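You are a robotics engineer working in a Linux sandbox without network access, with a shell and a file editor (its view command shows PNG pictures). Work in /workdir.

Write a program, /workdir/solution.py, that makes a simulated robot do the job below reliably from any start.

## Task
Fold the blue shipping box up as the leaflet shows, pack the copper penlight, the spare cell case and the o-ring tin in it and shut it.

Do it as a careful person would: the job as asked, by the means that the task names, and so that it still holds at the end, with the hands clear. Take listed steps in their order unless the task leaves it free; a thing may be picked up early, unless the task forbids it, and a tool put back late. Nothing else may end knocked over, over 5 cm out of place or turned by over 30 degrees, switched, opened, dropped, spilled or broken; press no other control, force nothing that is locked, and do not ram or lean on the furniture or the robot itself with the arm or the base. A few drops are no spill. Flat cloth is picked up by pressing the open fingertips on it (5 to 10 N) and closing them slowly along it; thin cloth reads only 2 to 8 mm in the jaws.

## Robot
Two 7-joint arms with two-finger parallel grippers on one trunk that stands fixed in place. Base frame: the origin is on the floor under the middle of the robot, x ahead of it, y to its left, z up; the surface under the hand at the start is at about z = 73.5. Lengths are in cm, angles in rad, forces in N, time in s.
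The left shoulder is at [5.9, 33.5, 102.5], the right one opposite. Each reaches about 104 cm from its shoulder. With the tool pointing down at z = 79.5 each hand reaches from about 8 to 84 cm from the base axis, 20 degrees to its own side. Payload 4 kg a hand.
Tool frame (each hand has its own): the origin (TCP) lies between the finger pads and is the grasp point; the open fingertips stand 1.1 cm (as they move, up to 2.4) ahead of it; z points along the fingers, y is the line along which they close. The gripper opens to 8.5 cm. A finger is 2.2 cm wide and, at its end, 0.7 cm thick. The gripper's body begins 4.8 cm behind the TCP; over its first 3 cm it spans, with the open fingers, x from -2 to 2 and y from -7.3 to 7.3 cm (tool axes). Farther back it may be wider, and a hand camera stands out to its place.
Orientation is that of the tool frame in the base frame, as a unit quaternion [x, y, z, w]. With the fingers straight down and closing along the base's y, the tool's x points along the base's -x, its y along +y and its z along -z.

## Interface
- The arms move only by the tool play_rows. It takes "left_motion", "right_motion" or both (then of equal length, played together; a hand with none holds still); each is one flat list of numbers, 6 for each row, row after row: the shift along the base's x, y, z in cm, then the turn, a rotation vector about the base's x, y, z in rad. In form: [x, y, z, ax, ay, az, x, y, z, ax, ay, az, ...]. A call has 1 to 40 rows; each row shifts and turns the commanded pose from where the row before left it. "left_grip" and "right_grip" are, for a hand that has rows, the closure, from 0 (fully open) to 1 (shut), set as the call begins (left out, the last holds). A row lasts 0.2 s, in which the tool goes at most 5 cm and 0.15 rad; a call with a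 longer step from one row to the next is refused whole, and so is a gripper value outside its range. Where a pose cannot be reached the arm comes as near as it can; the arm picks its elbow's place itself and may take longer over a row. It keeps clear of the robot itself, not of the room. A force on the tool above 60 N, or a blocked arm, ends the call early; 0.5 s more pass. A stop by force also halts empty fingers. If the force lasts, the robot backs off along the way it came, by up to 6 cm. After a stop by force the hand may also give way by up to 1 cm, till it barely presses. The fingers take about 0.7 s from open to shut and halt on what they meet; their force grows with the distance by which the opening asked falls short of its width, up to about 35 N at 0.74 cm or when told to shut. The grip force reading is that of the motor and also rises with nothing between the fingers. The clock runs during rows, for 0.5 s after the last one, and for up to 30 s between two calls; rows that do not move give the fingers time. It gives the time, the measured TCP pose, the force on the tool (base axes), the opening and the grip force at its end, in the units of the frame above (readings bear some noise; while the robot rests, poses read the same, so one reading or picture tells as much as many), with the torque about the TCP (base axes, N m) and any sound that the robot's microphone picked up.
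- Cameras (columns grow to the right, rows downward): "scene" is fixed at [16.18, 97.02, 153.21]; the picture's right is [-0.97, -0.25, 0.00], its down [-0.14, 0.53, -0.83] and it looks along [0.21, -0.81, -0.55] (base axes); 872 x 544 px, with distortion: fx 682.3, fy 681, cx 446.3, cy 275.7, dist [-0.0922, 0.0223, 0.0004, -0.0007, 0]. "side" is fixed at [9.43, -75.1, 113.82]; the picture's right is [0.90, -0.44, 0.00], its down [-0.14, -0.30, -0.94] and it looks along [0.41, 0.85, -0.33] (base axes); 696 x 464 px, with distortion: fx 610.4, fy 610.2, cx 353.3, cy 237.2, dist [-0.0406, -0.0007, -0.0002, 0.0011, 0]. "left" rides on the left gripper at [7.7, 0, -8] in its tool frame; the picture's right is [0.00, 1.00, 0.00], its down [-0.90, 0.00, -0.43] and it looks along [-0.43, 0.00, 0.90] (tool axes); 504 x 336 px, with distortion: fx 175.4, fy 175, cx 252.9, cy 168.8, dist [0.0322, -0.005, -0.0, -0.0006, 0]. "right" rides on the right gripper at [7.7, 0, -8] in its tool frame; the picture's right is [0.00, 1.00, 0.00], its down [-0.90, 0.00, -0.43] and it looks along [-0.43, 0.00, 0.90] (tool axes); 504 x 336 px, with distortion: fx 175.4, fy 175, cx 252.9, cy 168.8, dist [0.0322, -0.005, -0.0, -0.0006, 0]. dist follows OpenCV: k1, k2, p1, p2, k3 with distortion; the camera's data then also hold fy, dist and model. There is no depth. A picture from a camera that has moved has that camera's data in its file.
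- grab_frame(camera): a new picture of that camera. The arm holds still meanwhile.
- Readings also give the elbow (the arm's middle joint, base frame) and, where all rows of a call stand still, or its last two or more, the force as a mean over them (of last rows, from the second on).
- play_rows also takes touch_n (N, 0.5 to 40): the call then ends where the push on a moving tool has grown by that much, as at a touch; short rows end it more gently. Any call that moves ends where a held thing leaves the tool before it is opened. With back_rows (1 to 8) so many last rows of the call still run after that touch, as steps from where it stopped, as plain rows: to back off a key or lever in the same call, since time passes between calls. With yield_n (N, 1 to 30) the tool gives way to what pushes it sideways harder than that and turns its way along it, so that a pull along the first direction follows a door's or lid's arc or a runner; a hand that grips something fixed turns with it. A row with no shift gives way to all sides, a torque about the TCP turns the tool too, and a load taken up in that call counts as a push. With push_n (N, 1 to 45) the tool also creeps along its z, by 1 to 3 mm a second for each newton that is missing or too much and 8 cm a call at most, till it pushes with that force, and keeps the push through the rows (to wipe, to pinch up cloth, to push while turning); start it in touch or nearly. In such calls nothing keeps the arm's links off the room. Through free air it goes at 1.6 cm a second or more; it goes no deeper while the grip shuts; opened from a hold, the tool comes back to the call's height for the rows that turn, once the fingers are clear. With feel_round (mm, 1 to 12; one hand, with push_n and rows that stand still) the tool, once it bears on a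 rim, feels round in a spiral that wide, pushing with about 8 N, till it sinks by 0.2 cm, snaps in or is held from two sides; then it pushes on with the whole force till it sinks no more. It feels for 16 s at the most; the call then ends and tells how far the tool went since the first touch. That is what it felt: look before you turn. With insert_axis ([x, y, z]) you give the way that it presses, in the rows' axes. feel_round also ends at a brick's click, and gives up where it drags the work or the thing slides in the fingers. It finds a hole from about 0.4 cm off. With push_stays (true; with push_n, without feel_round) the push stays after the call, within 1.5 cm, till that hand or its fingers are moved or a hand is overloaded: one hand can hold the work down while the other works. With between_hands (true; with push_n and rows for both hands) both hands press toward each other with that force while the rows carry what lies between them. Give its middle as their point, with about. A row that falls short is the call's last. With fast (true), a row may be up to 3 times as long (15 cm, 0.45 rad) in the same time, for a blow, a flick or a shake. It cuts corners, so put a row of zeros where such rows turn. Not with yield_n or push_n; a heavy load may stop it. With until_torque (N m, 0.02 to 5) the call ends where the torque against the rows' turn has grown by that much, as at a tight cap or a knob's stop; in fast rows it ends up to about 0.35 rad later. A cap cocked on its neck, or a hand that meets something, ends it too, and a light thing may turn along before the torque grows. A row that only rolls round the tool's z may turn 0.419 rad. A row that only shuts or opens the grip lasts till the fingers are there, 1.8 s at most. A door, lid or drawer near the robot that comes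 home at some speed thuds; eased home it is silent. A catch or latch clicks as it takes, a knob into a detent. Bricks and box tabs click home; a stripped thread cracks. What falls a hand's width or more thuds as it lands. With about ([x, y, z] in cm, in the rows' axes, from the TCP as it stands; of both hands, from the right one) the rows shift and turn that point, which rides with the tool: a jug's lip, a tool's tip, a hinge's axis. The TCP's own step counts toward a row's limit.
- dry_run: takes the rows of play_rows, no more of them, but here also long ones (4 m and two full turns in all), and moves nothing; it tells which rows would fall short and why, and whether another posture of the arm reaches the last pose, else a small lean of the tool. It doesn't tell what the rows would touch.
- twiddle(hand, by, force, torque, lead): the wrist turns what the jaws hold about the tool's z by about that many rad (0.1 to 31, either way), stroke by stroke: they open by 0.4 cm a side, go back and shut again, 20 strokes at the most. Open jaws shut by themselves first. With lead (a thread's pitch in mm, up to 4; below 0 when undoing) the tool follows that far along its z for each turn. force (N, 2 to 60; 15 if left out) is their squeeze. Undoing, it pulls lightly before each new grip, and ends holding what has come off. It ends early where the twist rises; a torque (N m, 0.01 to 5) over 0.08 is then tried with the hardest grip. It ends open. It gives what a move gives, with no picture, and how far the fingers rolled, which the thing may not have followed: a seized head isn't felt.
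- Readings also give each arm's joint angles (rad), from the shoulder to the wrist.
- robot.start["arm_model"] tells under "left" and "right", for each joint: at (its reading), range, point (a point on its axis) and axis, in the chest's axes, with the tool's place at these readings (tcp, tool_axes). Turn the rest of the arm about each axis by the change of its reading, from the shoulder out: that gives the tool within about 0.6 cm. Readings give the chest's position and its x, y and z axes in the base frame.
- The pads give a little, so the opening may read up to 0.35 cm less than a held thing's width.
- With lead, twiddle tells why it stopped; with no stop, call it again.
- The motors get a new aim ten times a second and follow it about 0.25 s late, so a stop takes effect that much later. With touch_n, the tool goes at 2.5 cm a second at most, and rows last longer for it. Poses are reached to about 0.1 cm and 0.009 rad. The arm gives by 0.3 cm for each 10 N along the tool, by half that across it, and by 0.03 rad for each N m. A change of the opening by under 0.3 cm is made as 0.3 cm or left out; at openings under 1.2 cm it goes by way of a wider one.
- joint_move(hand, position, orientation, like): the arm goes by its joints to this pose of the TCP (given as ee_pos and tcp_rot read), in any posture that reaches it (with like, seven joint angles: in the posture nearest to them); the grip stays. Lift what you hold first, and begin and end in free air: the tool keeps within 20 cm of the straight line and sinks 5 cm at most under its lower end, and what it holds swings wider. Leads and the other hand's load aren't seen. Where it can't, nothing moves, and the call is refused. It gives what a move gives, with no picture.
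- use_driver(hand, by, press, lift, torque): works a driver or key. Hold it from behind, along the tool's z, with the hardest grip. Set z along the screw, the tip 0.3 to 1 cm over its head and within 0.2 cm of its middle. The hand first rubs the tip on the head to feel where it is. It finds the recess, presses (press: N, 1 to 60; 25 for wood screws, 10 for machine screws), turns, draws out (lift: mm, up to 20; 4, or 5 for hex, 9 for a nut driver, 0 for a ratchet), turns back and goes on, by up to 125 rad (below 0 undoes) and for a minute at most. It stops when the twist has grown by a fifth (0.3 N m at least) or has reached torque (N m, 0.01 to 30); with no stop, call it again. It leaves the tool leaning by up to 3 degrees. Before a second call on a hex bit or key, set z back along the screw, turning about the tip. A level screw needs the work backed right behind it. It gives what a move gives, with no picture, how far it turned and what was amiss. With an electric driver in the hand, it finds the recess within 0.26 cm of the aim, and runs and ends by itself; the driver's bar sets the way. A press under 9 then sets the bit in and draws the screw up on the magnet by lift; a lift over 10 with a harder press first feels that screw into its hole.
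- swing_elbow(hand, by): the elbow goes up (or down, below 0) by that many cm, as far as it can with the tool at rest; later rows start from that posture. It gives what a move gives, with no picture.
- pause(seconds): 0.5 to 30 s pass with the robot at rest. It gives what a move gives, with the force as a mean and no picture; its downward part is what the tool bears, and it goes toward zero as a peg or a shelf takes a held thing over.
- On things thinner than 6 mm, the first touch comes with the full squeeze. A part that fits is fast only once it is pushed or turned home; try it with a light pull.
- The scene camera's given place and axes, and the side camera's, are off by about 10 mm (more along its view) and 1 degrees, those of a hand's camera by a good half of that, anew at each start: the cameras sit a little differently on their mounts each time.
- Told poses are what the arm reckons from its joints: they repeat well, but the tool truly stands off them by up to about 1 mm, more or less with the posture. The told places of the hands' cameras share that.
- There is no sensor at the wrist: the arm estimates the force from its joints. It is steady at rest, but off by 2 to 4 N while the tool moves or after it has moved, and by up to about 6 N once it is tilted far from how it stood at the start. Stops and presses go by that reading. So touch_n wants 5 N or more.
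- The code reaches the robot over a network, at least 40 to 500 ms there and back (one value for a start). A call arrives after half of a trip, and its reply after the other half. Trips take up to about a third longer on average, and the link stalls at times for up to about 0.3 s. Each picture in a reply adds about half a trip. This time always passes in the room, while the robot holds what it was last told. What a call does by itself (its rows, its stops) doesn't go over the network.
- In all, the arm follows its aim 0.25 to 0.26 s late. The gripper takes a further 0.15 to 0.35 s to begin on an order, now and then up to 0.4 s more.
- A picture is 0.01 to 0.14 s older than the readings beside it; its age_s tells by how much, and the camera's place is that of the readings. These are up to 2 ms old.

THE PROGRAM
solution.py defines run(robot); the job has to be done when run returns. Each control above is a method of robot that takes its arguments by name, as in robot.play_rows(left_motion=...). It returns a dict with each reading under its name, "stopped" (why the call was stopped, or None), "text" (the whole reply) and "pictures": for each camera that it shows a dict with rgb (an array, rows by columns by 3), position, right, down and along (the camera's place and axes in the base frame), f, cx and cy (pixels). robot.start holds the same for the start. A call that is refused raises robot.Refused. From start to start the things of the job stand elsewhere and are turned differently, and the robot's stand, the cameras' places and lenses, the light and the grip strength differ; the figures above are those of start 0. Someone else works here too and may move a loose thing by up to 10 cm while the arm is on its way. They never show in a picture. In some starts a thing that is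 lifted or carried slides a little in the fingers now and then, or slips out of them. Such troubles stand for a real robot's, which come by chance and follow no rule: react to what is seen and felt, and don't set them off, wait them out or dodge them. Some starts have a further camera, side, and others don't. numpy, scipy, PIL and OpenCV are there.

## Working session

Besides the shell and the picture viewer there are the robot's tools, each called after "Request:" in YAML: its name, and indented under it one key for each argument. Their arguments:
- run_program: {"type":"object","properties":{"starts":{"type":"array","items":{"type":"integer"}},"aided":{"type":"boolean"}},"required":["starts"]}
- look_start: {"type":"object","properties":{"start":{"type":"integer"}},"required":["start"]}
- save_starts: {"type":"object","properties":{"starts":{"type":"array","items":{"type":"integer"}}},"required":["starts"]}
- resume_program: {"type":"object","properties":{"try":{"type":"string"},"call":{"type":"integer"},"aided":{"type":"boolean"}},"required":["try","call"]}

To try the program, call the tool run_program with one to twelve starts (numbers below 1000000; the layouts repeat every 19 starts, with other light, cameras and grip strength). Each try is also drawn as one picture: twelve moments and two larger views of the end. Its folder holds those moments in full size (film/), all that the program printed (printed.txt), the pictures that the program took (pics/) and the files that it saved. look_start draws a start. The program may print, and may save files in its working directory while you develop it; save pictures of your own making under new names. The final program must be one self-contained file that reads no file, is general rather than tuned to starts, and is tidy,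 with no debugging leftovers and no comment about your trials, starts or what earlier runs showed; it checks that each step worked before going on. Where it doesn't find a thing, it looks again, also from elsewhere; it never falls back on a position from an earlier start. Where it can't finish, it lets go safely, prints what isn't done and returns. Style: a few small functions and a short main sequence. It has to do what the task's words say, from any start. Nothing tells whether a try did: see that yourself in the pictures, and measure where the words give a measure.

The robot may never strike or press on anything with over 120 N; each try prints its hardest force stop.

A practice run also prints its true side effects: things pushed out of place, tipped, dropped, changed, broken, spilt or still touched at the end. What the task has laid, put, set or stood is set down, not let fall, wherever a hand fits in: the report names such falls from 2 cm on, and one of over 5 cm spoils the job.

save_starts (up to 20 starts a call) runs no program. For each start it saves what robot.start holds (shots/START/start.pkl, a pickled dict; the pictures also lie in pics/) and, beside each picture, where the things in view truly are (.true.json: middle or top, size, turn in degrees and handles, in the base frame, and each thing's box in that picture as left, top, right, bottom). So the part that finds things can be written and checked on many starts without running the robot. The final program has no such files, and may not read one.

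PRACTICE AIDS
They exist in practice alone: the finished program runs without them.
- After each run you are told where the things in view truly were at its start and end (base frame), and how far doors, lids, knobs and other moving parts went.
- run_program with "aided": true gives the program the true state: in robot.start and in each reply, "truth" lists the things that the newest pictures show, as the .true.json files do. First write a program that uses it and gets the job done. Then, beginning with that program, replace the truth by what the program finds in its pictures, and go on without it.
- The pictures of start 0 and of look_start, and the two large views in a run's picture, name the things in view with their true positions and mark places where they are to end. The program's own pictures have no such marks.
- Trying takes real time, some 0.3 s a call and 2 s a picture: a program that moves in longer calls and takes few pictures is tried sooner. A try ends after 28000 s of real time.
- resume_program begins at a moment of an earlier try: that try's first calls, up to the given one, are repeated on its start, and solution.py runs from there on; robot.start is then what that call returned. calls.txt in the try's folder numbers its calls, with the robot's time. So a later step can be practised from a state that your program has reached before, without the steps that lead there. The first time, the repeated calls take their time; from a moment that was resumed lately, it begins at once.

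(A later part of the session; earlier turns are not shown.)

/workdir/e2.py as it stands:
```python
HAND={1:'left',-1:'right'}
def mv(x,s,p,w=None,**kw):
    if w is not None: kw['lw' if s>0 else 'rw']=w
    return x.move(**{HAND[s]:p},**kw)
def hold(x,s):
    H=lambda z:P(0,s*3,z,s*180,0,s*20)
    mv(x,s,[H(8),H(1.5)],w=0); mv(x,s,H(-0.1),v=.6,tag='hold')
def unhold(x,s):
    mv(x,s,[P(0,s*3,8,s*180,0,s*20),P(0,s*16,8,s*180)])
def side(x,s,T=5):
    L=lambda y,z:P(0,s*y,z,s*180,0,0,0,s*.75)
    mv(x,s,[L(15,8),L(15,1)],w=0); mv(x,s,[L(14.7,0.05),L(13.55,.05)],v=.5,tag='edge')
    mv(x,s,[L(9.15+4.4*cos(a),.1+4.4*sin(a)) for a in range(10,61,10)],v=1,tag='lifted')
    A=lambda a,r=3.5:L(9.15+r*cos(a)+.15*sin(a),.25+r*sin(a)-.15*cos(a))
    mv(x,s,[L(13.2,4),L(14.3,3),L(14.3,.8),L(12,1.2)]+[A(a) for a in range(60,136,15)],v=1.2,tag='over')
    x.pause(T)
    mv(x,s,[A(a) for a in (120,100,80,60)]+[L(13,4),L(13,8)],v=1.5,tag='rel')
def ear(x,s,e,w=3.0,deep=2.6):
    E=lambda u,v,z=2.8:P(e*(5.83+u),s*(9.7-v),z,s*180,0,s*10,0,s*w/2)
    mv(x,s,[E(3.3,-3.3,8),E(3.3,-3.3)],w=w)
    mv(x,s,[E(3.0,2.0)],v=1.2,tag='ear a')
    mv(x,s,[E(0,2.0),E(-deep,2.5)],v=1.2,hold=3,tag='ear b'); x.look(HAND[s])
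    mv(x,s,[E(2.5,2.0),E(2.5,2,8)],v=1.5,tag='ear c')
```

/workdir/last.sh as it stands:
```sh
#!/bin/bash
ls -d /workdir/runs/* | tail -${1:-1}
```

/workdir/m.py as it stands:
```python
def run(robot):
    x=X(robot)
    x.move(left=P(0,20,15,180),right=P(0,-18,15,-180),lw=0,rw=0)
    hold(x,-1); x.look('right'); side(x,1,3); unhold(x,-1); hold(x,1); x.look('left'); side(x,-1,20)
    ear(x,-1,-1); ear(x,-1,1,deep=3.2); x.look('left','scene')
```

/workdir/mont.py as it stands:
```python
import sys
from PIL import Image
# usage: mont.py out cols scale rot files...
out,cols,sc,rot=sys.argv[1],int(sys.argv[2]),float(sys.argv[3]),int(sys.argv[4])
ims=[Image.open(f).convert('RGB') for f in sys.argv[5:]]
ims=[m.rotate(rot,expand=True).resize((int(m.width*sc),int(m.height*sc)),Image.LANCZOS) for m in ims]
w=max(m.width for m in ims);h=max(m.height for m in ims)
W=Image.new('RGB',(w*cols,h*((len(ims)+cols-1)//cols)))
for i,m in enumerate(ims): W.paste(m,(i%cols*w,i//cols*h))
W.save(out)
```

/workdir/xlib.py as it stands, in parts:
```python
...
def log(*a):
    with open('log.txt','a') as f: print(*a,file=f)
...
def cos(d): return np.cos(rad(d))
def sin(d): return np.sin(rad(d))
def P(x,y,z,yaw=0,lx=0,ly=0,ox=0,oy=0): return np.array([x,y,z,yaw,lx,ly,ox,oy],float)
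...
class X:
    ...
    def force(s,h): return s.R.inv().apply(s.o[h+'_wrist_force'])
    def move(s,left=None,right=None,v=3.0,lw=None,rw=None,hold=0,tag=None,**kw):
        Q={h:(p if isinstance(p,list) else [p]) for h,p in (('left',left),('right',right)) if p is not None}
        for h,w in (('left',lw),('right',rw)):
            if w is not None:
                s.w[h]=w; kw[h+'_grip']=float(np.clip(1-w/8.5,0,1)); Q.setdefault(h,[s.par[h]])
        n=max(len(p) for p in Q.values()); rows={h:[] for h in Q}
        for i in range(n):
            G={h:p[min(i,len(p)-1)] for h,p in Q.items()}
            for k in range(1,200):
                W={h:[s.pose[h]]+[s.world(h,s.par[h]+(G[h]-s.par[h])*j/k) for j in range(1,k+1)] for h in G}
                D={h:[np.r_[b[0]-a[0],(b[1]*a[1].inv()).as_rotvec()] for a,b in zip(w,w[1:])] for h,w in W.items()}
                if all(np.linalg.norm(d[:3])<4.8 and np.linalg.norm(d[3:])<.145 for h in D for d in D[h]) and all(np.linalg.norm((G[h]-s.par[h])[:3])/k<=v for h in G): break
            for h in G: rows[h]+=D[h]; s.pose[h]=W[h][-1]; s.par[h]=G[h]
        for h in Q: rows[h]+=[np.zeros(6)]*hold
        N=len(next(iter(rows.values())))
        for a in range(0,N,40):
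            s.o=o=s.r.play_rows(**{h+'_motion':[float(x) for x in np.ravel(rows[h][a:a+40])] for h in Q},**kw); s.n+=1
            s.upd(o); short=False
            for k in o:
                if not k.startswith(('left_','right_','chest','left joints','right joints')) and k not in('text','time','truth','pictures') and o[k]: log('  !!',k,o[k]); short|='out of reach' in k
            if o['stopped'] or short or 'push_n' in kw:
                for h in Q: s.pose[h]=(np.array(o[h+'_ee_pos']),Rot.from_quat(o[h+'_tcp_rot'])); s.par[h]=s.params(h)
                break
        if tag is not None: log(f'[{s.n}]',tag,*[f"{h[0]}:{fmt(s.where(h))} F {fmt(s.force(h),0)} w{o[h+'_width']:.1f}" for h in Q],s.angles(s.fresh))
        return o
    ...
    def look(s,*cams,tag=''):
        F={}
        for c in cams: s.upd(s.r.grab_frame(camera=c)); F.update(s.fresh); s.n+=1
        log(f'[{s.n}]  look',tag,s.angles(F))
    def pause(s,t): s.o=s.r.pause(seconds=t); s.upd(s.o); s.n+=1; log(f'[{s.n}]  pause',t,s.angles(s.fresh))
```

Request:
run_program:
  starts: [7]
  aided: true

```text
start 7: the program ran to its end; ended at 79 s after 32 calls; force stops 0; side effects: box is still touched; picture: runs/007_start7/film.png
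truly, at the start (base frame, cm): blue shipping box middle [44.4, -1.7, 73.6], turned -91.0 degrees; copper penlight middle [54.6, 16.9, 74.5], turned 6.0 degrees; blue shipping box inside top [44.5, -1.7, 73.8], turned -91.0 degrees; spare cell case middle [58.6, -24.8, 74.4], turned -50.0 degrees; o-ring tin middle [32.0, -28.5, 74.4], turned -46.0 degrees; blue shipping box left back ear middle [53.1, 9.7, 73.6], turned to 0.0 degrees (shut 90.0, open 0.0); yellow fuse middle [50.5, 29.5, 75.6], turned -90.0 degrees; blue shipping box left side middle [44.6, 9.9, 73.6], turned to 0.0 degrees (shut 90.0, open 0.0); blue shipping box left lid wing middle [61.5, 8.4, 73.6], turned to 0.0 degrees (shut 90.0, open 0.0); fuse stand middle [50.5, 29.5, 74.2], turned -90.0 degrees; ribbed parts rest middle [45.0, -41.5, 74.1], turned -90.0 degrees; lamp thumb nut middle [46.5, -55.0, 82.3], turned -90.0 degrees; pack cell middle [37.6, 30.8, 77.1], turned -90.0 degrees; burnt board middle [55.5, -41.5, 74.9], turned -90.0 degrees; blue shipping box left front ear middle [35.9, 10.0, 73.6], turned to -0.0 degrees (shut 90.0, open 0.0); blue shipping box back wall middle [52.9, -1.9, 73.6], turned to -0.0 degrees (shut 90.0, open 0.0)
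truly, at the end (base frame, cm): blue shipping box middle [44.4, -1.7, 73.6], turned -91.0 degrees; copper penlight middle [54.6, 16.9, 74.5], turned 6.0 degrees; blue shipping box inside top [44.5, -1.7, 73.8], turned -91.0 degrees; spare cell case middle [58.6, -24.8, 74.4], turned -50.0 degrees; o-ring tin middle [32.0, -28.5, 74.4], turned -46.0 degrees; blue shipping box left side middle [44.6, 9.9, 73.6], turned to 0.0 degrees (shut 90.0, open 0.0); blue shipping box back wall middle [53.0, -1.9, 73.6], turned to 0.0 degrees (shut 90.0, open 0.0); blue shipping box front wall middle [35.8, -1.5, 73.6], turned to 0.0 degrees (shut 90.0, open 0.0); blue shipping box right back ear middle [52.7, -13.4, 73.7], turned to 0.0 degrees (shut 90.0, open 0.0); blue shipping box left back ear middle [53.1, 9.7, 73.7], turned to 0.0 degrees (shut 90.0, open 0.0); blue shipping box left front ear middle [35.9, 10.0, 73.7], turned to -0.0 degrees (shut 90.0, open 0.0); blue shipping box wall top middle [33.1, -1.5, 73.7], turned to -0.0 degrees (shut 90.0, open 0.0); blue shipping box right lid wing middle [61.1, -12.5, 73.7], turned to 0.0 degrees (shut 90.0, open 0.0); blue shipping box right side middle [44.1, -13.3, 73.6], turned to 0.0 degrees (shut 90.0, open 0.0); blue shipping box inner wall middle [30.4, -1.4, 73.7], turned to -0.0 degrees (shut 90.0, open 0.0); blue shipping box lid middle [61.0, -2.1, 73.7], turned to -0.0 degrees (shut 90.0, open 0.0)
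truly, parts that move: blue shipping box left back ear turns from 90 (shut) to 0 (open) degrees: 0 at the start, 0 to 0 on the way, 0 at the end; blue shipping box left side turns from 90 (shut) to 0 (open) degrees: 0 at the start, 0 to 0 on the way, 0 at the end; blue shipping box left lid wing turns from 90 (shut) to 0 (open) degrees: 0 at the start, 0 to 0 on the way, -0 at the end; blue shipping box left front ear turns from 90 (shut) to 0 (open) degrees: -0 at the start, -0 to -0 on the way, -0 at the end; blue shipping box back wall turns from 90 (shut) to 0 (open) degrees: -0 at the start, -0 to -0 on the way, 0 at the end; blue shipping box right side turns from 90 (shut) to 0 (open) degrees: 0 at the start, 0 to 0 on the way, 0 at the end; blue shipping box right back ear turns from 90 (shut) to 0 (open) degrees: 0 at the start, 0 to 0 on the way, 0 at the end; blue shipping box right front ear turns from 90 (shut) to 0 (open) degrees: -0 at the start, -0 to -0 on the way, 0 at the end
```

```bash
cd /workdir; cat $(./last.sh)/log.txt
```

```text
[3] hold r:-0.01,-3.02,0.28 F -3,-1,8 w0.0 | 
[4]  look  | 
[6] edge l:-0.02,13.45,0.20 F 0,-1,-0 w0.0 | 
[7] lifted l:0.05,11.30,4.03 F -0,-0,-0 w0.0 | 
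[8] over l:-0.06,6.74,2.89 F -0,-1,-0 w0.0 | 
[9]  pause 3 | 
[10] rel l:-0.00,12.98,8.12 F 1,-1,-0 w0.0 | 
[13] hold l:0.02,2.93,0.29 F -1,-0,8 w0.0 | 
[14]  look  | 
[16] edge r:0.04,-13.68,0.22 F -2,-0,2 w0.0 | 
[17] lifted r:-0.02,-11.41,4.04 F -0,1,0 w0.0 | 
[18] over r:-0.02,-6.81,2.88 F -2,1,1 w0.0 | 
[19]  pause 20 | 
[20] rel r:-0.01,-13.05,8.08 F -1,2,-0 w0.0 | 
[22] ear a r:-8.85,-7.75,2.86 F -2,1,-0 w3.0 | 
[23] ear b r:-3.25,-7.29,2.87 F 0,-0,-0 w3.0 | 
[24]  look  | 
[25] ear c r:-8.32,-7.77,8.11 F -1,1,1 w3.0 | 
[27] ear a r:8.77,-7.74,2.86 F -1,1,-0 w3.0 | 
[28] ear b r:2.66,-7.23,2.90 F -1,-0,1 w3.0 | 
[29]  look  | 
[30] ear c r:8.30,-7.73,8.07 F -1,1,1 w3.0 | 
[32]  look  | 
```

```bash
cd /workdir; python3 - <<'E'
s=open('xlib.py').read()
s=s.replace("hold=0,tag=None,**kw):","hold=0,tag=None,sync=False,**kw):")
s=s.replace("        if tag is not None: log(","""        if sync:
            for h in Q: s.pose[h]=(np.array(o[h+'_ee_pos']),Rot.from_quat(o[h+'_tcp_rot']))
        if tag is not None: log(""")
open('xlib.py','w').write(s)
s=open('e2.py').read()
s=s.replace("[H(8),H(1.5)],w=0)","[H(8),H(1.5)],w=0,hold=1,sync=True)").replace("H(-0.1)","H(-0.2)")
s=s.replace("L(15,1)],w=0); mv(x,s,[L(14.7,0.05),L(13.55,.05)]","L(14.8,.6)],w=0,hold=1,sync=True); mv(x,s,[L(14.7,-0.15),L(13.5,-.15)]")
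open('e2.py','w').write(s)
E
cat xlib.py e2.py m.py > solution.py
```

```text
(no output)
```

Request:
run_program:
  starts: [7]
  aided: true

```text
start 7: the program ran to its end; ended at 80 s after 32 calls; force stops 0; side effects: box is still touched; picture: runs/008_start7/film.png
truly, at the start (base frame, cm): blue shipping box middle [44.4, -1.7, 73.6], turned -91.0 degrees; copper penlight middle [54.6, 16.9, 74.5], turned 6.0 degrees; blue shipping box inside top [44.5, -1.7, 73.8], turned -91.0 degrees; spare cell case middle [58.6, -24.8, 74.4], turned -50.0 degrees; o-ring tin middle [32.0, -28.5, 74.4], turned -46.0 degrees; blue shipping box left back ear middle [53.1, 9.7, 73.6], turned to 0.0 degrees (shut 90.0, open 0.0); yellow fuse middle [50.5, 29.5, 75.6], turned -90.0 degrees; blue shipping box left side middle [44.6, 9.9, 73.6], turned to 0.0 degrees (shut 90.0, open 0.0); blue shipping box left lid wing middle [61.5, 8.4, 73.6], turned to 0.0 degrees (shut 90.0, open 0.0); fuse stand middle [50.5, 29.5, 74.2], turned -90.0 degrees; ribbed parts rest middle [45.0, -41.5, 74.1], turned -90.0 degrees; lamp thumb nut middle [46.5, -55.0, 82.3], turned -90.0 degrees; pack cell middle [37.6, 30.8, 77.1], turned -90.0 degrees; burnt board middle [55.5, -41.5, 74.9], turned -90.0 degrees; blue shipping box left front ear middle [35.9, 10.0, 73.6], turned to -0.0 degrees (shut 90.0, open 0.0); blue shipping box back wall middle [52.9, -1.9, 73.6], turned to -0.0 degrees (shut 90.0, open 0.0)
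truly, at the end (base frame, cm): blue shipping box middle [44.4, -1.7, 73.6], turned -91.0 degrees; copper penlight middle [54.6, 16.9, 74.5], turned 6.0 degrees; blue shipping box inside top [44.6, -1.7, 73.8], turned -91.0 degrees; spare cell case middle [58.6, -24.8, 74.4], turned -50.0 degrees; o-ring tin middle [32.0, -28.5, 74.4], turned -46.0 degrees; blue shipping box left side middle [44.6, 9.8, 73.7], turned to 0.1 degrees (shut 90.0, open 0.0); blue shipping box back wall middle [53.0, -1.9, 73.6], turned to 0.0 degrees (shut 90.0, open 0.0); blue shipping box front wall middle [35.8, -1.5, 73.6], turned to 0.0 degrees (shut 90.0, open 0.0); blue shipping box right back ear middle [52.6, -13.4, 73.7], turned to 0.0 degrees (shut 90.0, open 0.0); blue shipping box left back ear middle [53.2, 9.6, 73.7], turned to 0.0 degrees (shut 90.0, open 0.0); blue shipping box left front ear middle [35.9, 10.0, 73.7], turned to -0.0 degrees (shut 90.0, open 0.0); blue shipping box wall top middle [33.1, -1.5, 73.7], turned to -0.0 degrees (shut 90.0, open 0.0); blue shipping box right lid wing middle [61.0, -12.5, 73.7], turned to 0.0 degrees (shut 90.0, open 0.0); blue shipping box right side middle [44.1, -13.3, 73.6], turned to 0.0 degrees (shut 90.0, open 0.0); blue shipping box inner wall middle [30.4, -1.4, 73.7], turned to -0.0 degrees (shut 90.0, open 0.0); blue shipping box lid middle [61.0, -2.1, 73.7], turned to -0.0 degrees (shut 90.0, open 0.0)
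truly, parts that move: blue shipping box left back ear turns from 90 (shut) to 0 (open) degrees: 0 at the start, 0 to 0 on the way, 0 at the end; blue shipping box left side turns from 90 (shut) to 0 (open) degrees: 0 at the start, 0 to 0.1 on the way, 0.1 at the end; blue shipping box left lid wing turns from 90 (shut) to 0 (open) degrees: 0 at the start, 0 to 0 on the way, -0 at the end; blue shipping box left front ear turns from 90 (shut) to 0 (open) degrees: -0 at the start, -0 to -0 on the way, -0 at the end; blue shipping box back wall turns from 90 (shut) to 0 (open) degrees: -0 at the start, -0 to -0 on the way, 0 at the end; blue shipping box right side turns from 90 (shut) to 0 (open) degrees: 0 at the start, 0 to 0 on the way, 0 at the end; blue shipping box right back ear turns from 90 (shut) to 0 (open) degrees: 0 at the start, 0 to 0 on the way, 0 at the end; blue shipping box right front ear turns from 90 (shut) to 0 (open) degrees: -0 at the start, -0 to -0 on the way, -0 at the end
```

```bash
cd /workdir; cat $(./last.sh)/log.txt
```

```text
[3] hold r:0.02,-2.96,0.27 F -4,-0,10 w0.0 | 
[4]  look  | 
[6] edge l:0.09,13.75,-0.07 F -1,3,3 w0.0 | 
[7] lifted l:0.04,11.38,3.94 F 0,-1,-1 w0.0 | 
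[8] over l:-0.01,6.80,2.82 F -0,-1,0 w0.0 | 
[9]  pause 3 | 
[10] rel l:-0.01,13.00,8.03 F -0,-1,-0 w0.0 | 
[13] hold l:0.07,2.99,0.27 F -2,1,10 w0.0 | 
[14]  look  | 
[16] edge r:0.04,-13.85,-0.06 F -2,-4,4 w0.0 | 
[17] lifted r:0.01,-11.36,3.95 F -1,1,-0 w0.0 | 
[18] over r:-0.02,-6.76,2.89 F -2,1,-1 w0.0 | 
[19]  pause 20 | 
[20] rel r:0.05,-13.00,8.08 F -2,-0,-1 w0.0 | 
[22] ear a r:-8.84,-7.68,2.89 F -1,1,-0 w3.0 | 
[23] ear b r:-3.23,-7.19,2.85 F -1,1,-0 w3.0 | 
[24]  look  | 
[25] ear c r:-8.31,-7.75,8.06 F -1,-0,-0 w3.0 | 
[27] ear a r:8.83,-7.69,2.87 F -1,-0,0 w3.0 | 
[28] ear b r:2.72,-7.21,2.89 F -0,0,-0 w3.0 | 
[29]  look  | 
[30] ear c r:8.32,-7.70,8.12 F -1,1,-0 w3.0 | 
[32]  look  | 
```

```bash
cd /workdir; python3 - <<'E'
s=open('e2.py').read()
s=s.replace("L=lambda y,z:P(0,s*y,z,s*180,0,0,0,s*.75)","L=lambda y,z:P(0,s*y,z,s*270,0,0,-1.1)")
s=s.replace("P(0,s*3,z,s*180,0,s*20)","P(0,s*3,z,s*270,0,s*20,1.1)").replace("[P(0,s*3,8,s*180,0,s*20),P(0,s*16,8,s*180)]","[P(0,s*3,8,s*270,0,s*20),P(0,s*16,8,s*270)]")
s=s.replace("H(-0.2)","H(-0.3)")
open('e2.py','w').write(s)
E
cat > m.py <<'E'
def run(robot):
    x=X(robot)
    x.move(left=P(0,20,15,270),right=P(0,-18,15,-270),lw=0,rw=0)
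    hold(x,-1); x.look('right'); side(x,1,3); unhold(x,-1); hold(x,1); x.look('left'); side(x,-1,20)
    ear(x,-1,-1); ear(x,-1,1,deep=3.2); x.look('left','scene')
E
cat xlib.py e2.py m.py > solution.py
```

```text
(no output)
```

Request:
run_program:
  starts: [7]
  aided: true

```text
start 7: the program ran to its end; ended at 84 s after 32 calls; force stops 0; side effects: box is still touched; picture: runs/009_start7/film.png
truly, at the start (base frame, cm): blue shipping box middle [44.4, -1.7, 73.6], turned -91.0 degrees; copper penlight middle [54.6, 16.9, 74.5], turned 6.0 degrees; blue shipping box inside top [44.5, -1.7, 73.8], turned -91.0 degrees; spare cell case middle [58.6, -24.8, 74.4], turned -50.0 degrees; o-ring tin middle [32.0, -28.5, 74.4], turned -46.0 degrees; blue shipping box left back ear middle [53.1, 9.7, 73.6], turned to 0.0 degrees (shut 90.0, open 0.0); yellow fuse middle [50.5, 29.5, 75.6], turned -90.0 degrees; blue shipping box left side middle [44.6, 9.9, 73.6], turned to 0.0 degrees (shut 90.0, open 0.0); blue shipping box left lid wing middle [61.5, 8.4, 73.6], turned to 0.0 degrees (shut 90.0, open 0.0); fuse stand middle [50.5, 29.5, 74.2], turned -90.0 degrees; ribbed parts rest middle [45.0, -41.5, 74.1], turned -90.0 degrees; lamp thumb nut middle [46.5, -55.0, 82.3], turned -90.0 degrees; pack cell middle [37.6, 30.8, 77.1], turned -90.0 degrees; burnt board middle [55.5, -41.5, 74.9], turned -90.0 degrees; blue shipping box left front ear middle [35.9, 10.0, 73.6], turned to -0.0 degrees (shut 90.0, open 0.0); blue shipping box back wall middle [52.9, -1.9, 73.6], turned to -0.0 degrees (shut 90.0, open 0.0)
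truly, at the end (base frame, cm): blue shipping box middle [44.5, -1.6, 73.6], turned -91.0 degrees; copper penlight middle [54.6, 16.9, 74.5], turned 6.0 degrees; blue shipping box inside top [44.6, -1.6, 73.8], turned -91.0 degrees; spare cell case middle [58.6, -24.8, 74.4], turned -50.0 degrees; o-ring tin middle [32.0, -28.5, 74.4], turned -46.0 degrees; blue shipping box left side middle [44.7, 9.9, 73.7], turned to 0.1 degrees (shut 90.0, open 0.0); blue shipping box back wall middle [53.0, -1.8, 73.6], turned to 0.0 degrees (shut 90.0, open 0.0); blue shipping box front wall middle [35.9, -1.4, 73.6], turned to 0.0 degrees (shut 90.0, open 0.0); blue shipping box right back ear middle [52.7, -13.4, 73.7], turned to 0.0 degrees (shut 90.0, open 0.0); blue shipping box wall top middle [33.1, -1.4, 73.7], turned to -0.0 degrees (shut 90.0, open 0.0); blue shipping box left back ear middle [53.3, 9.7, 73.7], turned to 0.0 degrees (shut 90.0, open 0.0); blue shipping box left front ear middle [36.0, 10.1, 73.7], turned to -0.0 degrees (shut 90.0, open 0.0); blue shipping box right lid wing middle [61.1, -12.5, 73.7], turned to 0.0 degrees (shut 90.0, open 0.0); blue shipping box right side middle [44.2, -13.2, 73.7], turned to 0.0 degrees (shut 90.0, open 0.0); blue shipping box inner wall middle [30.5, -1.3, 73.7], turned to -0.0 degrees (shut 90.0, open 0.0); blue shipping box lid middle [61.1, -2.0, 73.7], turned to -0.0 degrees (shut 90.0, open 0.0)
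truly, parts that move: blue shipping box left back ear turns from 90 (shut) to 0 (open) degrees: 0 at the start, 0 to 0 on the way, 0 at the end; blue shipping box left side turns from 90 (shut) to 0 (open) degrees: 0 at the start, 0 to 0.1 on the way, 0.1 at the end; blue shipping box left lid wing turns from 90 (shut) to 0 (open) degrees: 0 at the start, 0 to 0 on the way, -0 at the end; blue shipping box left front ear turns from 90 (shut) to 0 (open) degrees: -0 at the start, -0 to -0 on the way, -0 at the end; blue shipping box back wall turns from 90 (shut) to 0 (open) degrees: -0 at the start, -0 to -0 on the way, 0 at the end; blue shipping box right side turns from 90 (shut) to 0 (open) degrees: 0 at the start, 0 to 0 on the way, 0 at the end; blue shipping box right back ear turns from 90 (shut) to 0 (open) degrees: 0 at the start, 0 to 0 on the way, 0 at the end; blue shipping box right front ear turns from 90 (shut) to 0 (open) degrees: -0 at the start, -0 to -0 on the way, -0 at the end
```

```bash
cd /workdir; cat $(./last.sh)/log.txt; ls $(./last.sh)/pics/*png
```

```text
[3] hold r:0.00,-2.96,0.19 F -2,-1,11 w0.0 | 
[4]  look  | 
[6] edge l:0.01,13.90,-0.11 F -1,7,4 w0.0 | 
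[7] lifted l:0.01,11.35,3.94 F 0,-1,-2 w0.0 | 
[8] over l:0.00,6.70,2.80 F 0,-1,-1 w0.0 | 
[9]  pause 3 | 
[10] rel l:-0.01,12.96,7.99 F -1,-1,-1 w0.0 | 
[13] hold l:0.06,2.98,0.17 F -3,0,10 w0.0 | 
[14]  look  | 
[16] edge r:0.05,-13.97,-0.05 F -1,-8,4 w0.0 | 
[17] lifted r:0.02,-11.30,3.99 F -2,1,0 w0.0 | 
[18] over r:0.03,-6.74,2.85 F -1,-0,-0 w0.0 | 
[19]  pause 20 | 
[20] rel r:0.04,-12.93,8.07 F -2,1,-0 w0.0 | 
[22] ear a r:-8.84,-7.61,2.83 F -1,0,0 w3.0 | 
[23] ear b r:-3.18,-7.18,2.84 F -0,0,-0 w3.0 | 
[24]  look  | 
[25] ear c r:-8.31,-7.66,8.04 F -1,-0,1 w3.0 | 
[27] ear a r:8.86,-7.69,2.84 F 0,1,0 w3.0 | 
[28] ear b r:2.68,-7.12,2.87 F 0,0,1 w3.0 | 
[29]  look  | 
[30] ear c r:8.33,-7.65,8.05 F -1,0,-0 w3.0 | 
[32]  look  | 
/workdir/runs/009_start7/pics/000_left.png
/workdir/runs/009_start7/pics/000_right.png
/workdir/runs/009_start7/pics/000_scene.png
/workdir/runs/009_start7/pics/000_side.png
/workdir/runs/009_start7/pics/005_right.png
/workdir/runs/009_start7/pics/019_left.png
/workdir/runs/009_start7/pics/032_right.png
/workdir/runs/009_start7/pics/039_right.png
/workdir/runs/009_start7/pics/041_left.png
/workdir/runs/009_start7/pics/042_scene.png
```

```bash
cd /workdir; cat > m.py <<'E'
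def run(robot):
    x=X(robot,(44.4,-1.7,-1)); s=1
    L=lambda y,z:P(0,s*y,z,s*270,0,0,-1.1)
    mv(x,s,[L(15.3,1)],hold=1,sync=True)
    for pre,v,z0 in ((13.5,1,-.15),(13.5,.5,-.15),(13.5,.25,-.15),(13.5,1,0.05),(13.2,1,0.05),(13.5,.25,.05)):
        mv(x,s,[L(14.8,1.5),L(14.8,.6)],hold=1,sync=True); mv(x,s,[L(14.7,z0),L(pre,z0)],v=.5,tag=f'edge {pre} {v} {z0}')
        mv(x,s,[L(pre,z0+.99)],v=v,tag='lifted')
E
cat xlib.py e2.py m.py > solution.py
```

```text
(no output)
```

Request:
resume_program:
  try: "009_start7"
  call: 6
  aided: true

```text
start 7: the program ran to its end; ended at 40 s after 19 calls; force stops 0; side effects: box is still touched; picture: runs/010_start7/film.png
truly, at the start (base frame, cm): blue shipping box middle [44.4, -1.7, 73.6], turned -91.0 degrees; copper penlight middle [54.6, 16.9, 74.5], turned 6.0 degrees; blue shipping box inside top [44.5, -1.7, 73.8], turned -91.0 degrees; spare cell case middle [58.6, -24.8, 74.4], turned -50.0 degrees; o-ring tin middle [32.0, -28.5, 74.4], turned -46.0 degrees; blue shipping box left back ear middle [53.1, 9.7, 73.6], turned to 0.0 degrees (shut 90.0, open 0.0); yellow fuse middle [50.5, 29.5, 75.6], turned -90.0 degrees; blue shipping box left side middle [44.6, 9.9, 73.6], turned to 0.0 degrees (shut 90.0, open 0.0); blue shipping box left lid wing middle [61.5, 8.4, 73.6], turned to 0.0 degrees (shut 90.0, open 0.0); fuse stand middle [50.5, 29.5, 74.2], turned -90.0 degrees; ribbed parts rest middle [45.0, -41.5, 74.1], turned -90.0 degrees; lamp thumb nut middle [46.5, -55.0, 82.3], turned -90.0 degrees; pack cell middle [37.6, 30.8, 77.1], turned -90.0 degrees; burnt board middle [55.5, -41.5, 74.9], turned -90.0 degrees; blue shipping box left front ear middle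 [35.9, 10.0, 73.6], turned to -0.0 degrees (shut 90.0, open 0.0); blue shipping box back wall middle [52.9, -1.9, 73.6], turned to -0.0 degrees (shut 90.0, open 0.0)
truly, at the end (base frame, cm): blue shipping box middle [44.4, -1.9, 73.6], turned -91.0 degrees; copper penlight middle [54.6, 16.9, 74.5], turned 6.0 degrees; blue shipping box inside top [44.6, -1.9, 73.8], turned -91.0 degrees; spare cell case middle [58.6, -24.8, 74.4], turned -50.0 degrees; o-ring tin middle [32.0, -28.5, 74.4], turned -46.0 degrees; blue shipping box left side middle [44.6, 9.7, 73.7], turned to 0.3 degrees (shut 90.0, open 0.0); blue shipping box back wall middle [53.0, -2.0, 73.6], turned to 0.0 degrees (shut 90.0, open 0.0); blue shipping box right side middle [44.2, -13.5, 73.7], turned to 0.0 degrees (shut 90.0, open 0.0); blue shipping box front wall middle [35.8, -1.8, 73.6], turned to 0.0 degrees (shut 90.0, open 0.0); blue shipping box left back ear middle [53.1, 9.5, 73.7], turned to 0.1 degrees (shut 90.0, open 0.0); blue shipping box left front ear middle [35.8, 9.8, 73.7], turned to 0.0 degrees (shut 90.0, open 0.0); blue shipping box wall top middle [33.1, -1.7, 73.7], turned to -0.0 degrees (shut 90.0, open 0.0); blue shipping box right back ear middle [52.7, -13.6, 73.7], turned to 0.0 degrees (shut 90.0, open 0.0); blue shipping box right front ear middle [35.5, -13.3, 73.7], turned to -0.0 degrees (shut 90.0, open 0.0); blue shipping box inner wall middle [30.4, -1.7, 73.7], turned to -0.0 degrees (shut 90.0, open 0.0); blue shipping box lid middle [61.0, -2.1, 73.7], turned to -0.0 degrees (shut 90.0, open 0.0)
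truly, parts that move: blue shipping box left back ear turns from 90 (shut) to 0 (open) degrees: 0 at the start, 0 to 0.1 on the way, 0.1 at the end; blue shipping box left side turns from 90 (shut) to 0 (open) degrees: 0 at the start, 0 to 10.7 on the way, 0.3 at the end; blue shipping box left lid wing turns from 90 (shut) to 0 (open) degrees: 0 at the start, 0 to 0 on the way, 0 at the end; blue shipping box left front ear turns from 90 (shut) to 0 (open) degrees: -0 at the start, -0 to -0 on the way, 0 at the end; blue shipping box back wall turns from 90 (shut) to 0 (open) degrees: -0 at the start, -0 to -0 on the way, 0 at the end; blue shipping box right side turns from 90 (shut) to 0 (open) degrees: 0 at the start, 0 to 0 on the way, 0 at the end; blue shipping box right back ear turns from 90 (shut) to 0 (open) degrees: 0 at the start, 0 to 0 on the way, 0 at the end; blue shipping box right front ear turns from 90 (shut) to 0 (open) degrees: -0 at the start, -0 to -0 on the way, -0 at the end
```

```bash
cd /workdir; cat $(./last.sh)/log.txt
```

```text
[3] edge 13.5 1 -0.15 l:0.00,13.90,-0.09 F -2,5,5 w0.0 | 
[4] lifted l:-0.00,13.86,0.67 F 1,3,-3 w0.0 | LS=10
[6] edge 13.5 0.5 -0.15 l:0.04,13.92,-0.10 F -1,7,3 w0.0 | 
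[7] lifted l:0.01,13.80,0.65 F 1,4,-0 w0.0 | LS=9
[9] edge 13.5 0.25 -0.15 l:-0.05,13.88,-0.08 F 0,5,2 w0.0 | 
[10] lifted l:-0.08,13.79,0.72 F 2,4,-2 w0.0 | LS=9
[12] edge 13.5 1 0.05 l:0.08,13.86,-0.04 F -1,6,0 w0.0 | 
[13] lifted l:0.07,13.76,0.92 F 1,4,-2 w0.0 | LS=9
[15] edge 13.2 1 0.05 l:0.14,13.76,0.01 F -0,7,1 w0.0 | box 0.0,-0.2,-0.0 0 tilt0 
[16] lifted l:0.12,13.64,0.89 F 1,5,-2 w0.0 | box 0.0,-0.2,-0.0 0 tilt0 LS=11
[18] edge 13.5 0.25 0.05 l:-0.08,13.73,0.04 F -1,4,1 w0.0 | box 0.0,-0.2,-0.0 0 tilt0 
[19] lifted l:0.04,13.48,1.09 F -0,-1,-0 w0.0 | box 0.0,-0.2,-0.0 0 tilt0 
```

```bash
cd /workdir; python3 - <<'E'
s=open('e2.py').read()
s=s.replace("H(-0.3)","H(-1.0)")
a=s.index("def side"); b=s.index("def ear")
s=s[:a]+'''def side(x,s,T=5):
    L=lambda y,z:P(0,s*y,z,s*270,0,0,-1.1)
    mv(x,s,[L(15,8),L(14.8,.6)],w=0,hold=1,sync=True); mv(x,s,[L(14.7,-0.15),L(13.1,-.15)],v=.5,tag='edge')
    mv(x,s,[L(9.15+3.9*cos(a),3.9*sin(a)) for a in range(10,61,10)],v=1,tag='lifted')
    A=lambda a,r=3.6:L(9.15+r*cos(a)+.15*sin(a),.2+r*sin(a)-.15*cos(a))
    mv(x,s,[A(a) for a in range(75,136,15)],v=1.2,tag='over')
    x.pause(T)
    mv(x,s,[A(a) for a in (120,100,80,60)]+[L(13,4),L(13,8)],v=1.5,tag='rel')
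'''+s[b:]
open('e2.py','w').write(s)
E
cat > m.py <<'E'
def run(robot):
    x=X(robot)
    x.move(left=P(0,20,15,270),right=P(0,-18,15,-270),lw=0,rw=0)
    hold(x,-1); x.look('right'); side(x,1,3); unhold(x,-1); hold(x,1); x.look('left'); side(x,-1,20)
    ear(x,-1,-1); ear(x,-1,1,deep=3.2); x.look('left','scene')
E
cat xlib.py e2.py m.py > solution.py
```

```text
(no output)
```

Request:
run_program:
  starts: [7]
  aided: true

```text
start 7: the program ran to its end; ended at 81 s after 32 calls; force stops 0; side effects: box is still touched; picture: runs/011_start7/film.png
truly, at the start (base frame, cm): blue shipping box middle [44.4, -1.7, 73.6], turned -91.0 degrees; copper penlight middle [54.6, 16.9, 74.5], turned 6.0 degrees; blue shipping box inside top [44.5, -1.7, 73.8], turned -91.0 degrees; spare cell case middle [58.6, -24.8, 74.4], turned -50.0 degrees; o-ring tin middle [32.0, -28.5, 74.4], turned -46.0 degrees; blue shipping box left back ear middle [53.1, 9.7, 73.6], turned to 0.0 degrees (shut 90.0, open 0.0); yellow fuse middle [50.5, 29.5, 75.6], turned -90.0 degrees; blue shipping box left side middle [44.6, 9.9, 73.6], turned to 0.0 degrees (shut 90.0, open 0.0); blue shipping box left lid wing middle [61.5, 8.4, 73.6], turned to 0.0 degrees (shut 90.0, open 0.0); fuse stand middle [50.5, 29.5, 74.2], turned -90.0 degrees; ribbed parts rest middle [45.0, -41.5, 74.1], turned -90.0 degrees; lamp thumb nut middle [46.5, -55.0, 82.3], turned -90.0 degrees; pack cell middle [37.6, 30.8, 77.1], turned -90.0 degrees; burnt board middle [55.5, -41.5, 74.9], turned -90.0 degrees; blue shipping box left front ear middle [35.9, 10.0, 73.6], turned to -0.0 degrees (shut 90.0, open 0.0); blue shipping box back wall middle [52.9, -1.9, 73.6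], turned to -0.0 degrees (shut 90.0, open 0.0)
truly, at the end (base frame, cm): blue shipping box middle [43.8, -1.8, 73.6], turned -96.0 degrees; copper penlight middle [54.6, 16.9, 74.5], turned 6.0 degrees; blue shipping box inside top [44.0, -1.8, 73.8], turned -96.0 degrees; spare cell case middle [58.6, -24.8, 74.4], turned -50.0 degrees; o-ring tin middle [32.0, -28.5, 74.4], turned -46.0 degrees; blue shipping box left side middle [44.9, 8.0, 76.0], turned to 74.0 degrees (shut 90.0, open 0.0); blue shipping box right back ear middle [51.3, -12.2, 76.0], turned to 1.5 degrees (shut 90.0, open 0.0); blue shipping box back wall middle [52.4, -2.7, 73.6], turned to 0.1 degrees (shut 90.0, open 0.0); blue shipping box front wall middle [35.3, -0.8, 73.7], turned to 0.4 degrees (shut 90.0, open 0.0); blue shipping box left back ear middle [53.4, 7.1, 75.9], turned to 0.0 degrees (shut 90.0, open 0.0); blue shipping box left front ear middle [36.2, 8.9, 76.0], turned to -0.0 degrees (shut 90.0, open 0.0); blue shipping box wall top middle [32.6, -0.5, 73.7], turned to -0.6 degrees (shut 90.0, open 0.0); blue shipping box right lid wing middle [59.5, -14.0, 73.7], turned to 0.1 degrees (shut 90.0, open 0.0); blue shipping box right side middle [42.8, -11.3, 76.0], turned to 79.6 degrees (shut 90.0, open 0.0); blue shipping box inner wall middle [29.9, -0.2, 73.7], turned to 0.7 degrees (shut 90.0, open 0.0); blue shipping box lid middle [60.4, -3.6, 73.7], turned to -0.0 degrees (shut 90.0, open 0.0)
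truly, parts that move: blue shipping box left back ear turns from 90 (shut) to 0 (open) degrees: 0 at the start, 0 to 0 on the way, 0 at the end; blue shipping box left side turns from 90 (shut) to 0 (open) degrees: 0 at the start, 0 to 131.9 on the way, 74 at the end; blue shipping box left lid wing turns from 90 (shut) to 0 (open) degrees: 0 at the start, 0 to 0 on the way, 0 at the end; blue shipping box left front ear turns from 90 (shut) to 0 (open) degrees: -0 at the start, -0 to -0 on the way, -0 at the end; blue shipping box back wall turns from 90 (shut) to 0 (open) degrees: -0 at the start, -2.5 to 1 on the way, 0.1 at the end; blue shipping box right side turns from 90 (shut) to 0 (open) degrees: 0 at the start, 0 to 133.8 on the way, 79.6 at the end; blue shipping box right back ear turns from 90 (shut) to 0 (open) degrees: 0 at the start, -0.1 to 9.2 on the way, 1.5 at the end; blue shipping box right front ear turns from 90 (shut) to 0 (open) degrees: -0 at the start, -0.5 to 10.5 on the way, -0.5 at the end
```

```bash
cd /workdir; cat $(./last.sh)/log.txt; P=$(./last.sh)/pics; python3 mont.py /tmp/a.png 2 1 0 $(ls $P/*png | tail -4)
```

```text
[3] hold r:0.01,-2.99,0.16 F -5,-3,24 w0.0 | 
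[4]  look  | 
[6] edge l:-0.05,13.93,-0.09 F -2,12,5 w0.0 | 
[7] lifted l:0.07,11.49,3.58 F 1,3,2 w0.0 | LS=62
[8] over l:0.01,6.74,2.89 F 1,1,2 w0.0 | LS=132
[9]  pause 3 | LS=132
[10] rel l:-0.07,13.05,7.98 F -1,-2,-0 w0.0 | LS=74
[13] hold l:0.08,3.01,0.15 F -5,3,24 w0.0 | LS=74
[14]  look  | LS=74
[16] edge r:0.13,-14.07,-0.05 F -1,-14,6 w0.0 | LS=74
[17] lifted r:0.13,-11.36,3.46 F -0,-3,0 w0.0 | LS=74 RS=65
[18] over r:0.16,-6.78,2.92 F 0,-1,2 w0.0 | LS=74 RS=133
[19]  pause 20 | LS=74 RS=134
[20] rel r:0.14,-13.05,8.07 F -2,1,1 w0.0 | LS=74 RS=80
[22] ear a r:-8.85,-7.93,2.80 F -1,-4,1 w3.0 | box 0.1,0.0,0.1 -1 tilt1 LS=74 RS=112 RFE=10 FW=-3 TOP=1 IW=2 BW=1
[23] ear b r:-3.10,-7.31,2.86 F -1,-1,1 w3.0 | box 0.5,0.0,-0.0 1 tilt0 LS=74 RS=130 IW=1
[24]  look  | box 0.5,0.0,-0.0 1 tilt0 LS=74 RS=130 IW=1
[25] ear c r:-8.23,-7.69,8.01 F -1,1,-0 w3.0 | box 0.5,0.0,-0.0 1 tilt0 LS=74 RS=80 RFE=1 IW=1
[27] ear a r:9.02,-7.97,2.81 F -1,-5,2 w3.0 | box 0.5,0.0,0.1 1 tilt1 LS=74 RS=113 RFE=1 RBE=9 FW=1 BW=-2 LID=2
[28] ear b r:2.73,-7.24,2.89 F -1,-1,1 w3.0 | box -0.6,-0.1,-0.0 -5 tilt0 LS=74 RS=132 IW=1
[29]  look  | box -0.6,-0.1,-0.0 -5 tilt0 LS=74 RS=133 IW=1
[30] ear c r:8.39,-7.71,8.06 F -0,0,0 w3.0 | box -0.6,-0.1,-0.0 -5 tilt0 LS=74 RS=80 RBE=2 IW=1
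[32]  look  | box -0.6,-0.1,-0.0 -5 tilt0 LS=74 RS=80 RBE=2 IW=1
```

View /tmp/a.png

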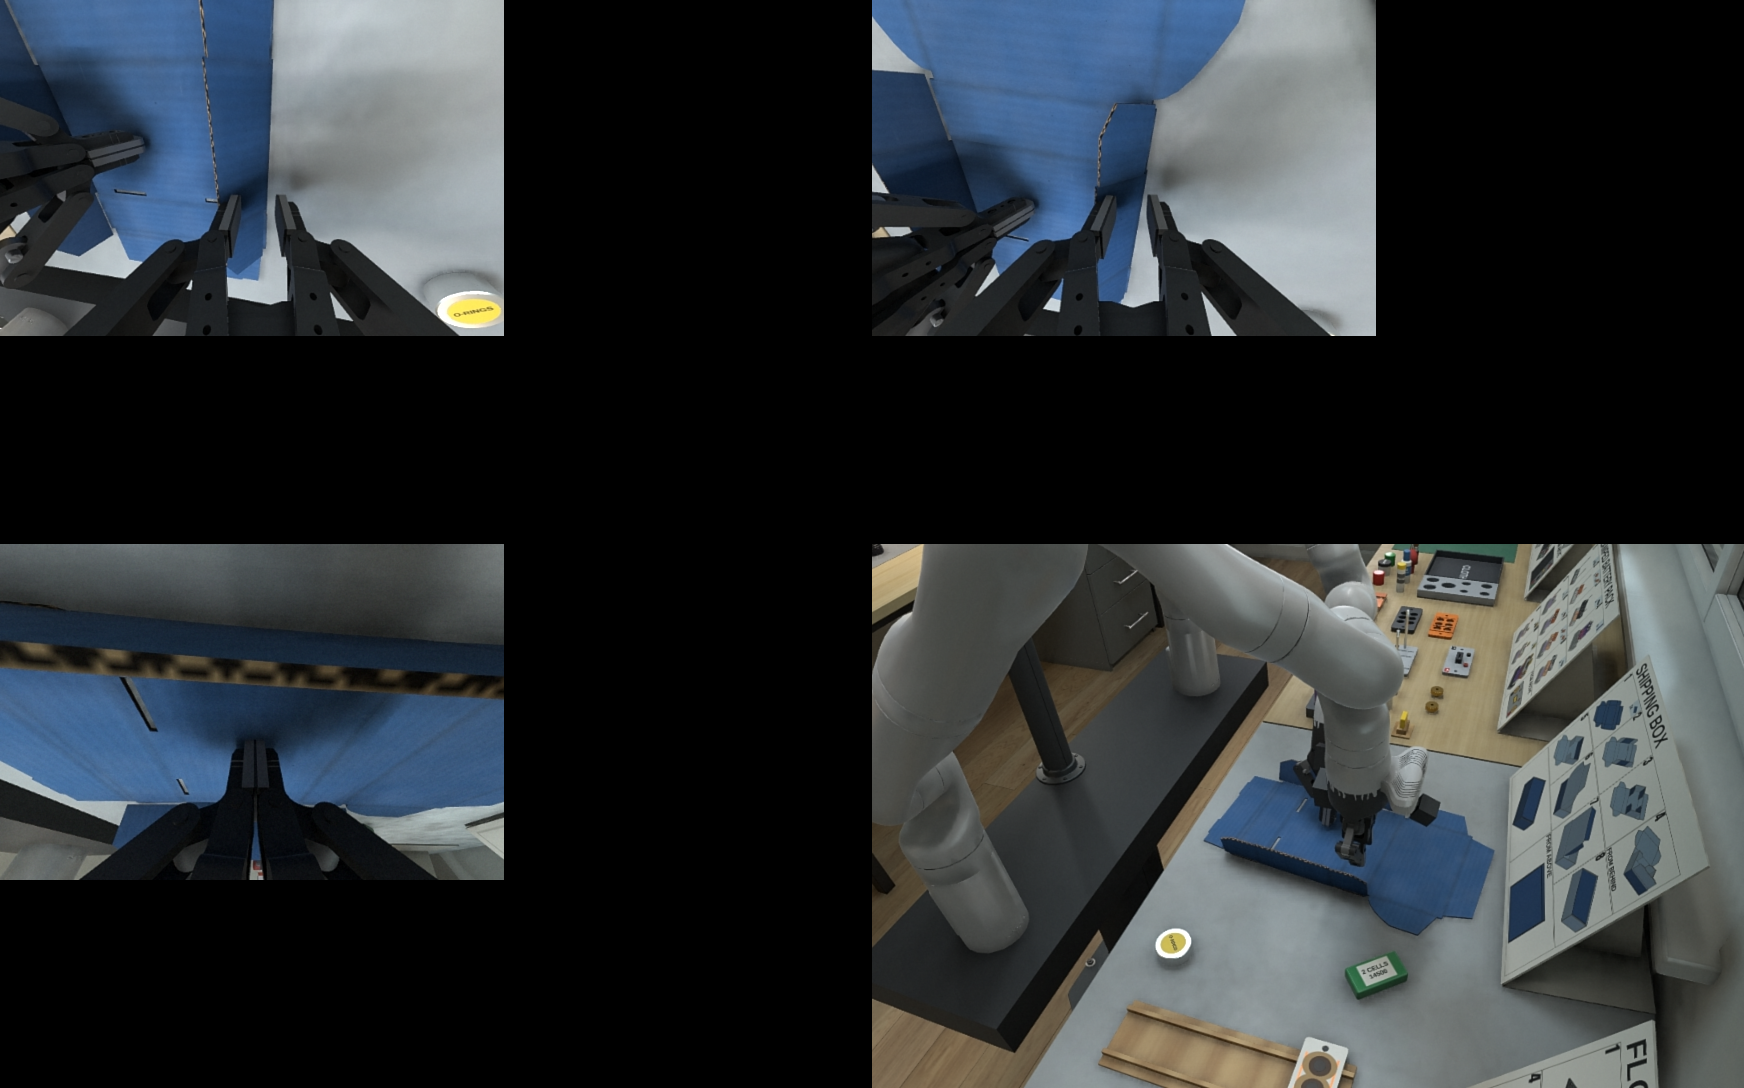

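```bash
cd /workdir; python3 - <<'E'
s=open('e2.py').read()
b=s.index("def ear")
s=s[:b]+'''def ear(x,s,e,w=2.8,deep=2.6):
    E=lambda u,v,z=1.5,l=35,w=0:P(e*(5.83+u),s*(9.5-v),z,s*180,0,s*l,0,s*(w/2+.7))
    mv(x,s,[E(5.4,-3.5,8,0),E(5.4,-3)],w=0)
    mv(x,s,[E(5.4,1.0)],v=1.2,tag='ear a')
    mv(x,s,[E(4.5,3.0)],v=1.2,tag='ear a')
    mv(x,s,[E(2.4,4.2,2,10)],v=1.2,tag='ear a')
    mv(x,s,[E(2.4,4.2,2.2,10,4.5)],w=4.5,hold=3,tag='open')
    mv(x,s,[E(-1.5,4.2,2.8,10,4.5)],v=1.2,tag='ear b')
    mv(x,s,[E(-deep,w-.1,2.8,10,w)],w=w,v=.6,hold=3,tag='ear b'); x.look(HAND[s])
    mv(x,s,[E(2.8,2.5,3,10,w),E(2.8,2.5,8,0,w)],v=1.5,tag='ear c')
'''
open('e2.py','w').write(s)
E
cat > m.py <<'E'
def run(robot):
    x=X(robot,(44.4,-1.7,-1))
    ear(x,-1,-1); ear(x,-1,1,w=2.2)
    unhold(x,1); hold(x,-1); ear(x,1,-1,w=2.5); ear(x,1,1,w=2.5); x.look('scene')
E
cat xlib.py e2.py m.py > solution.py
```

```text
(no output)
```

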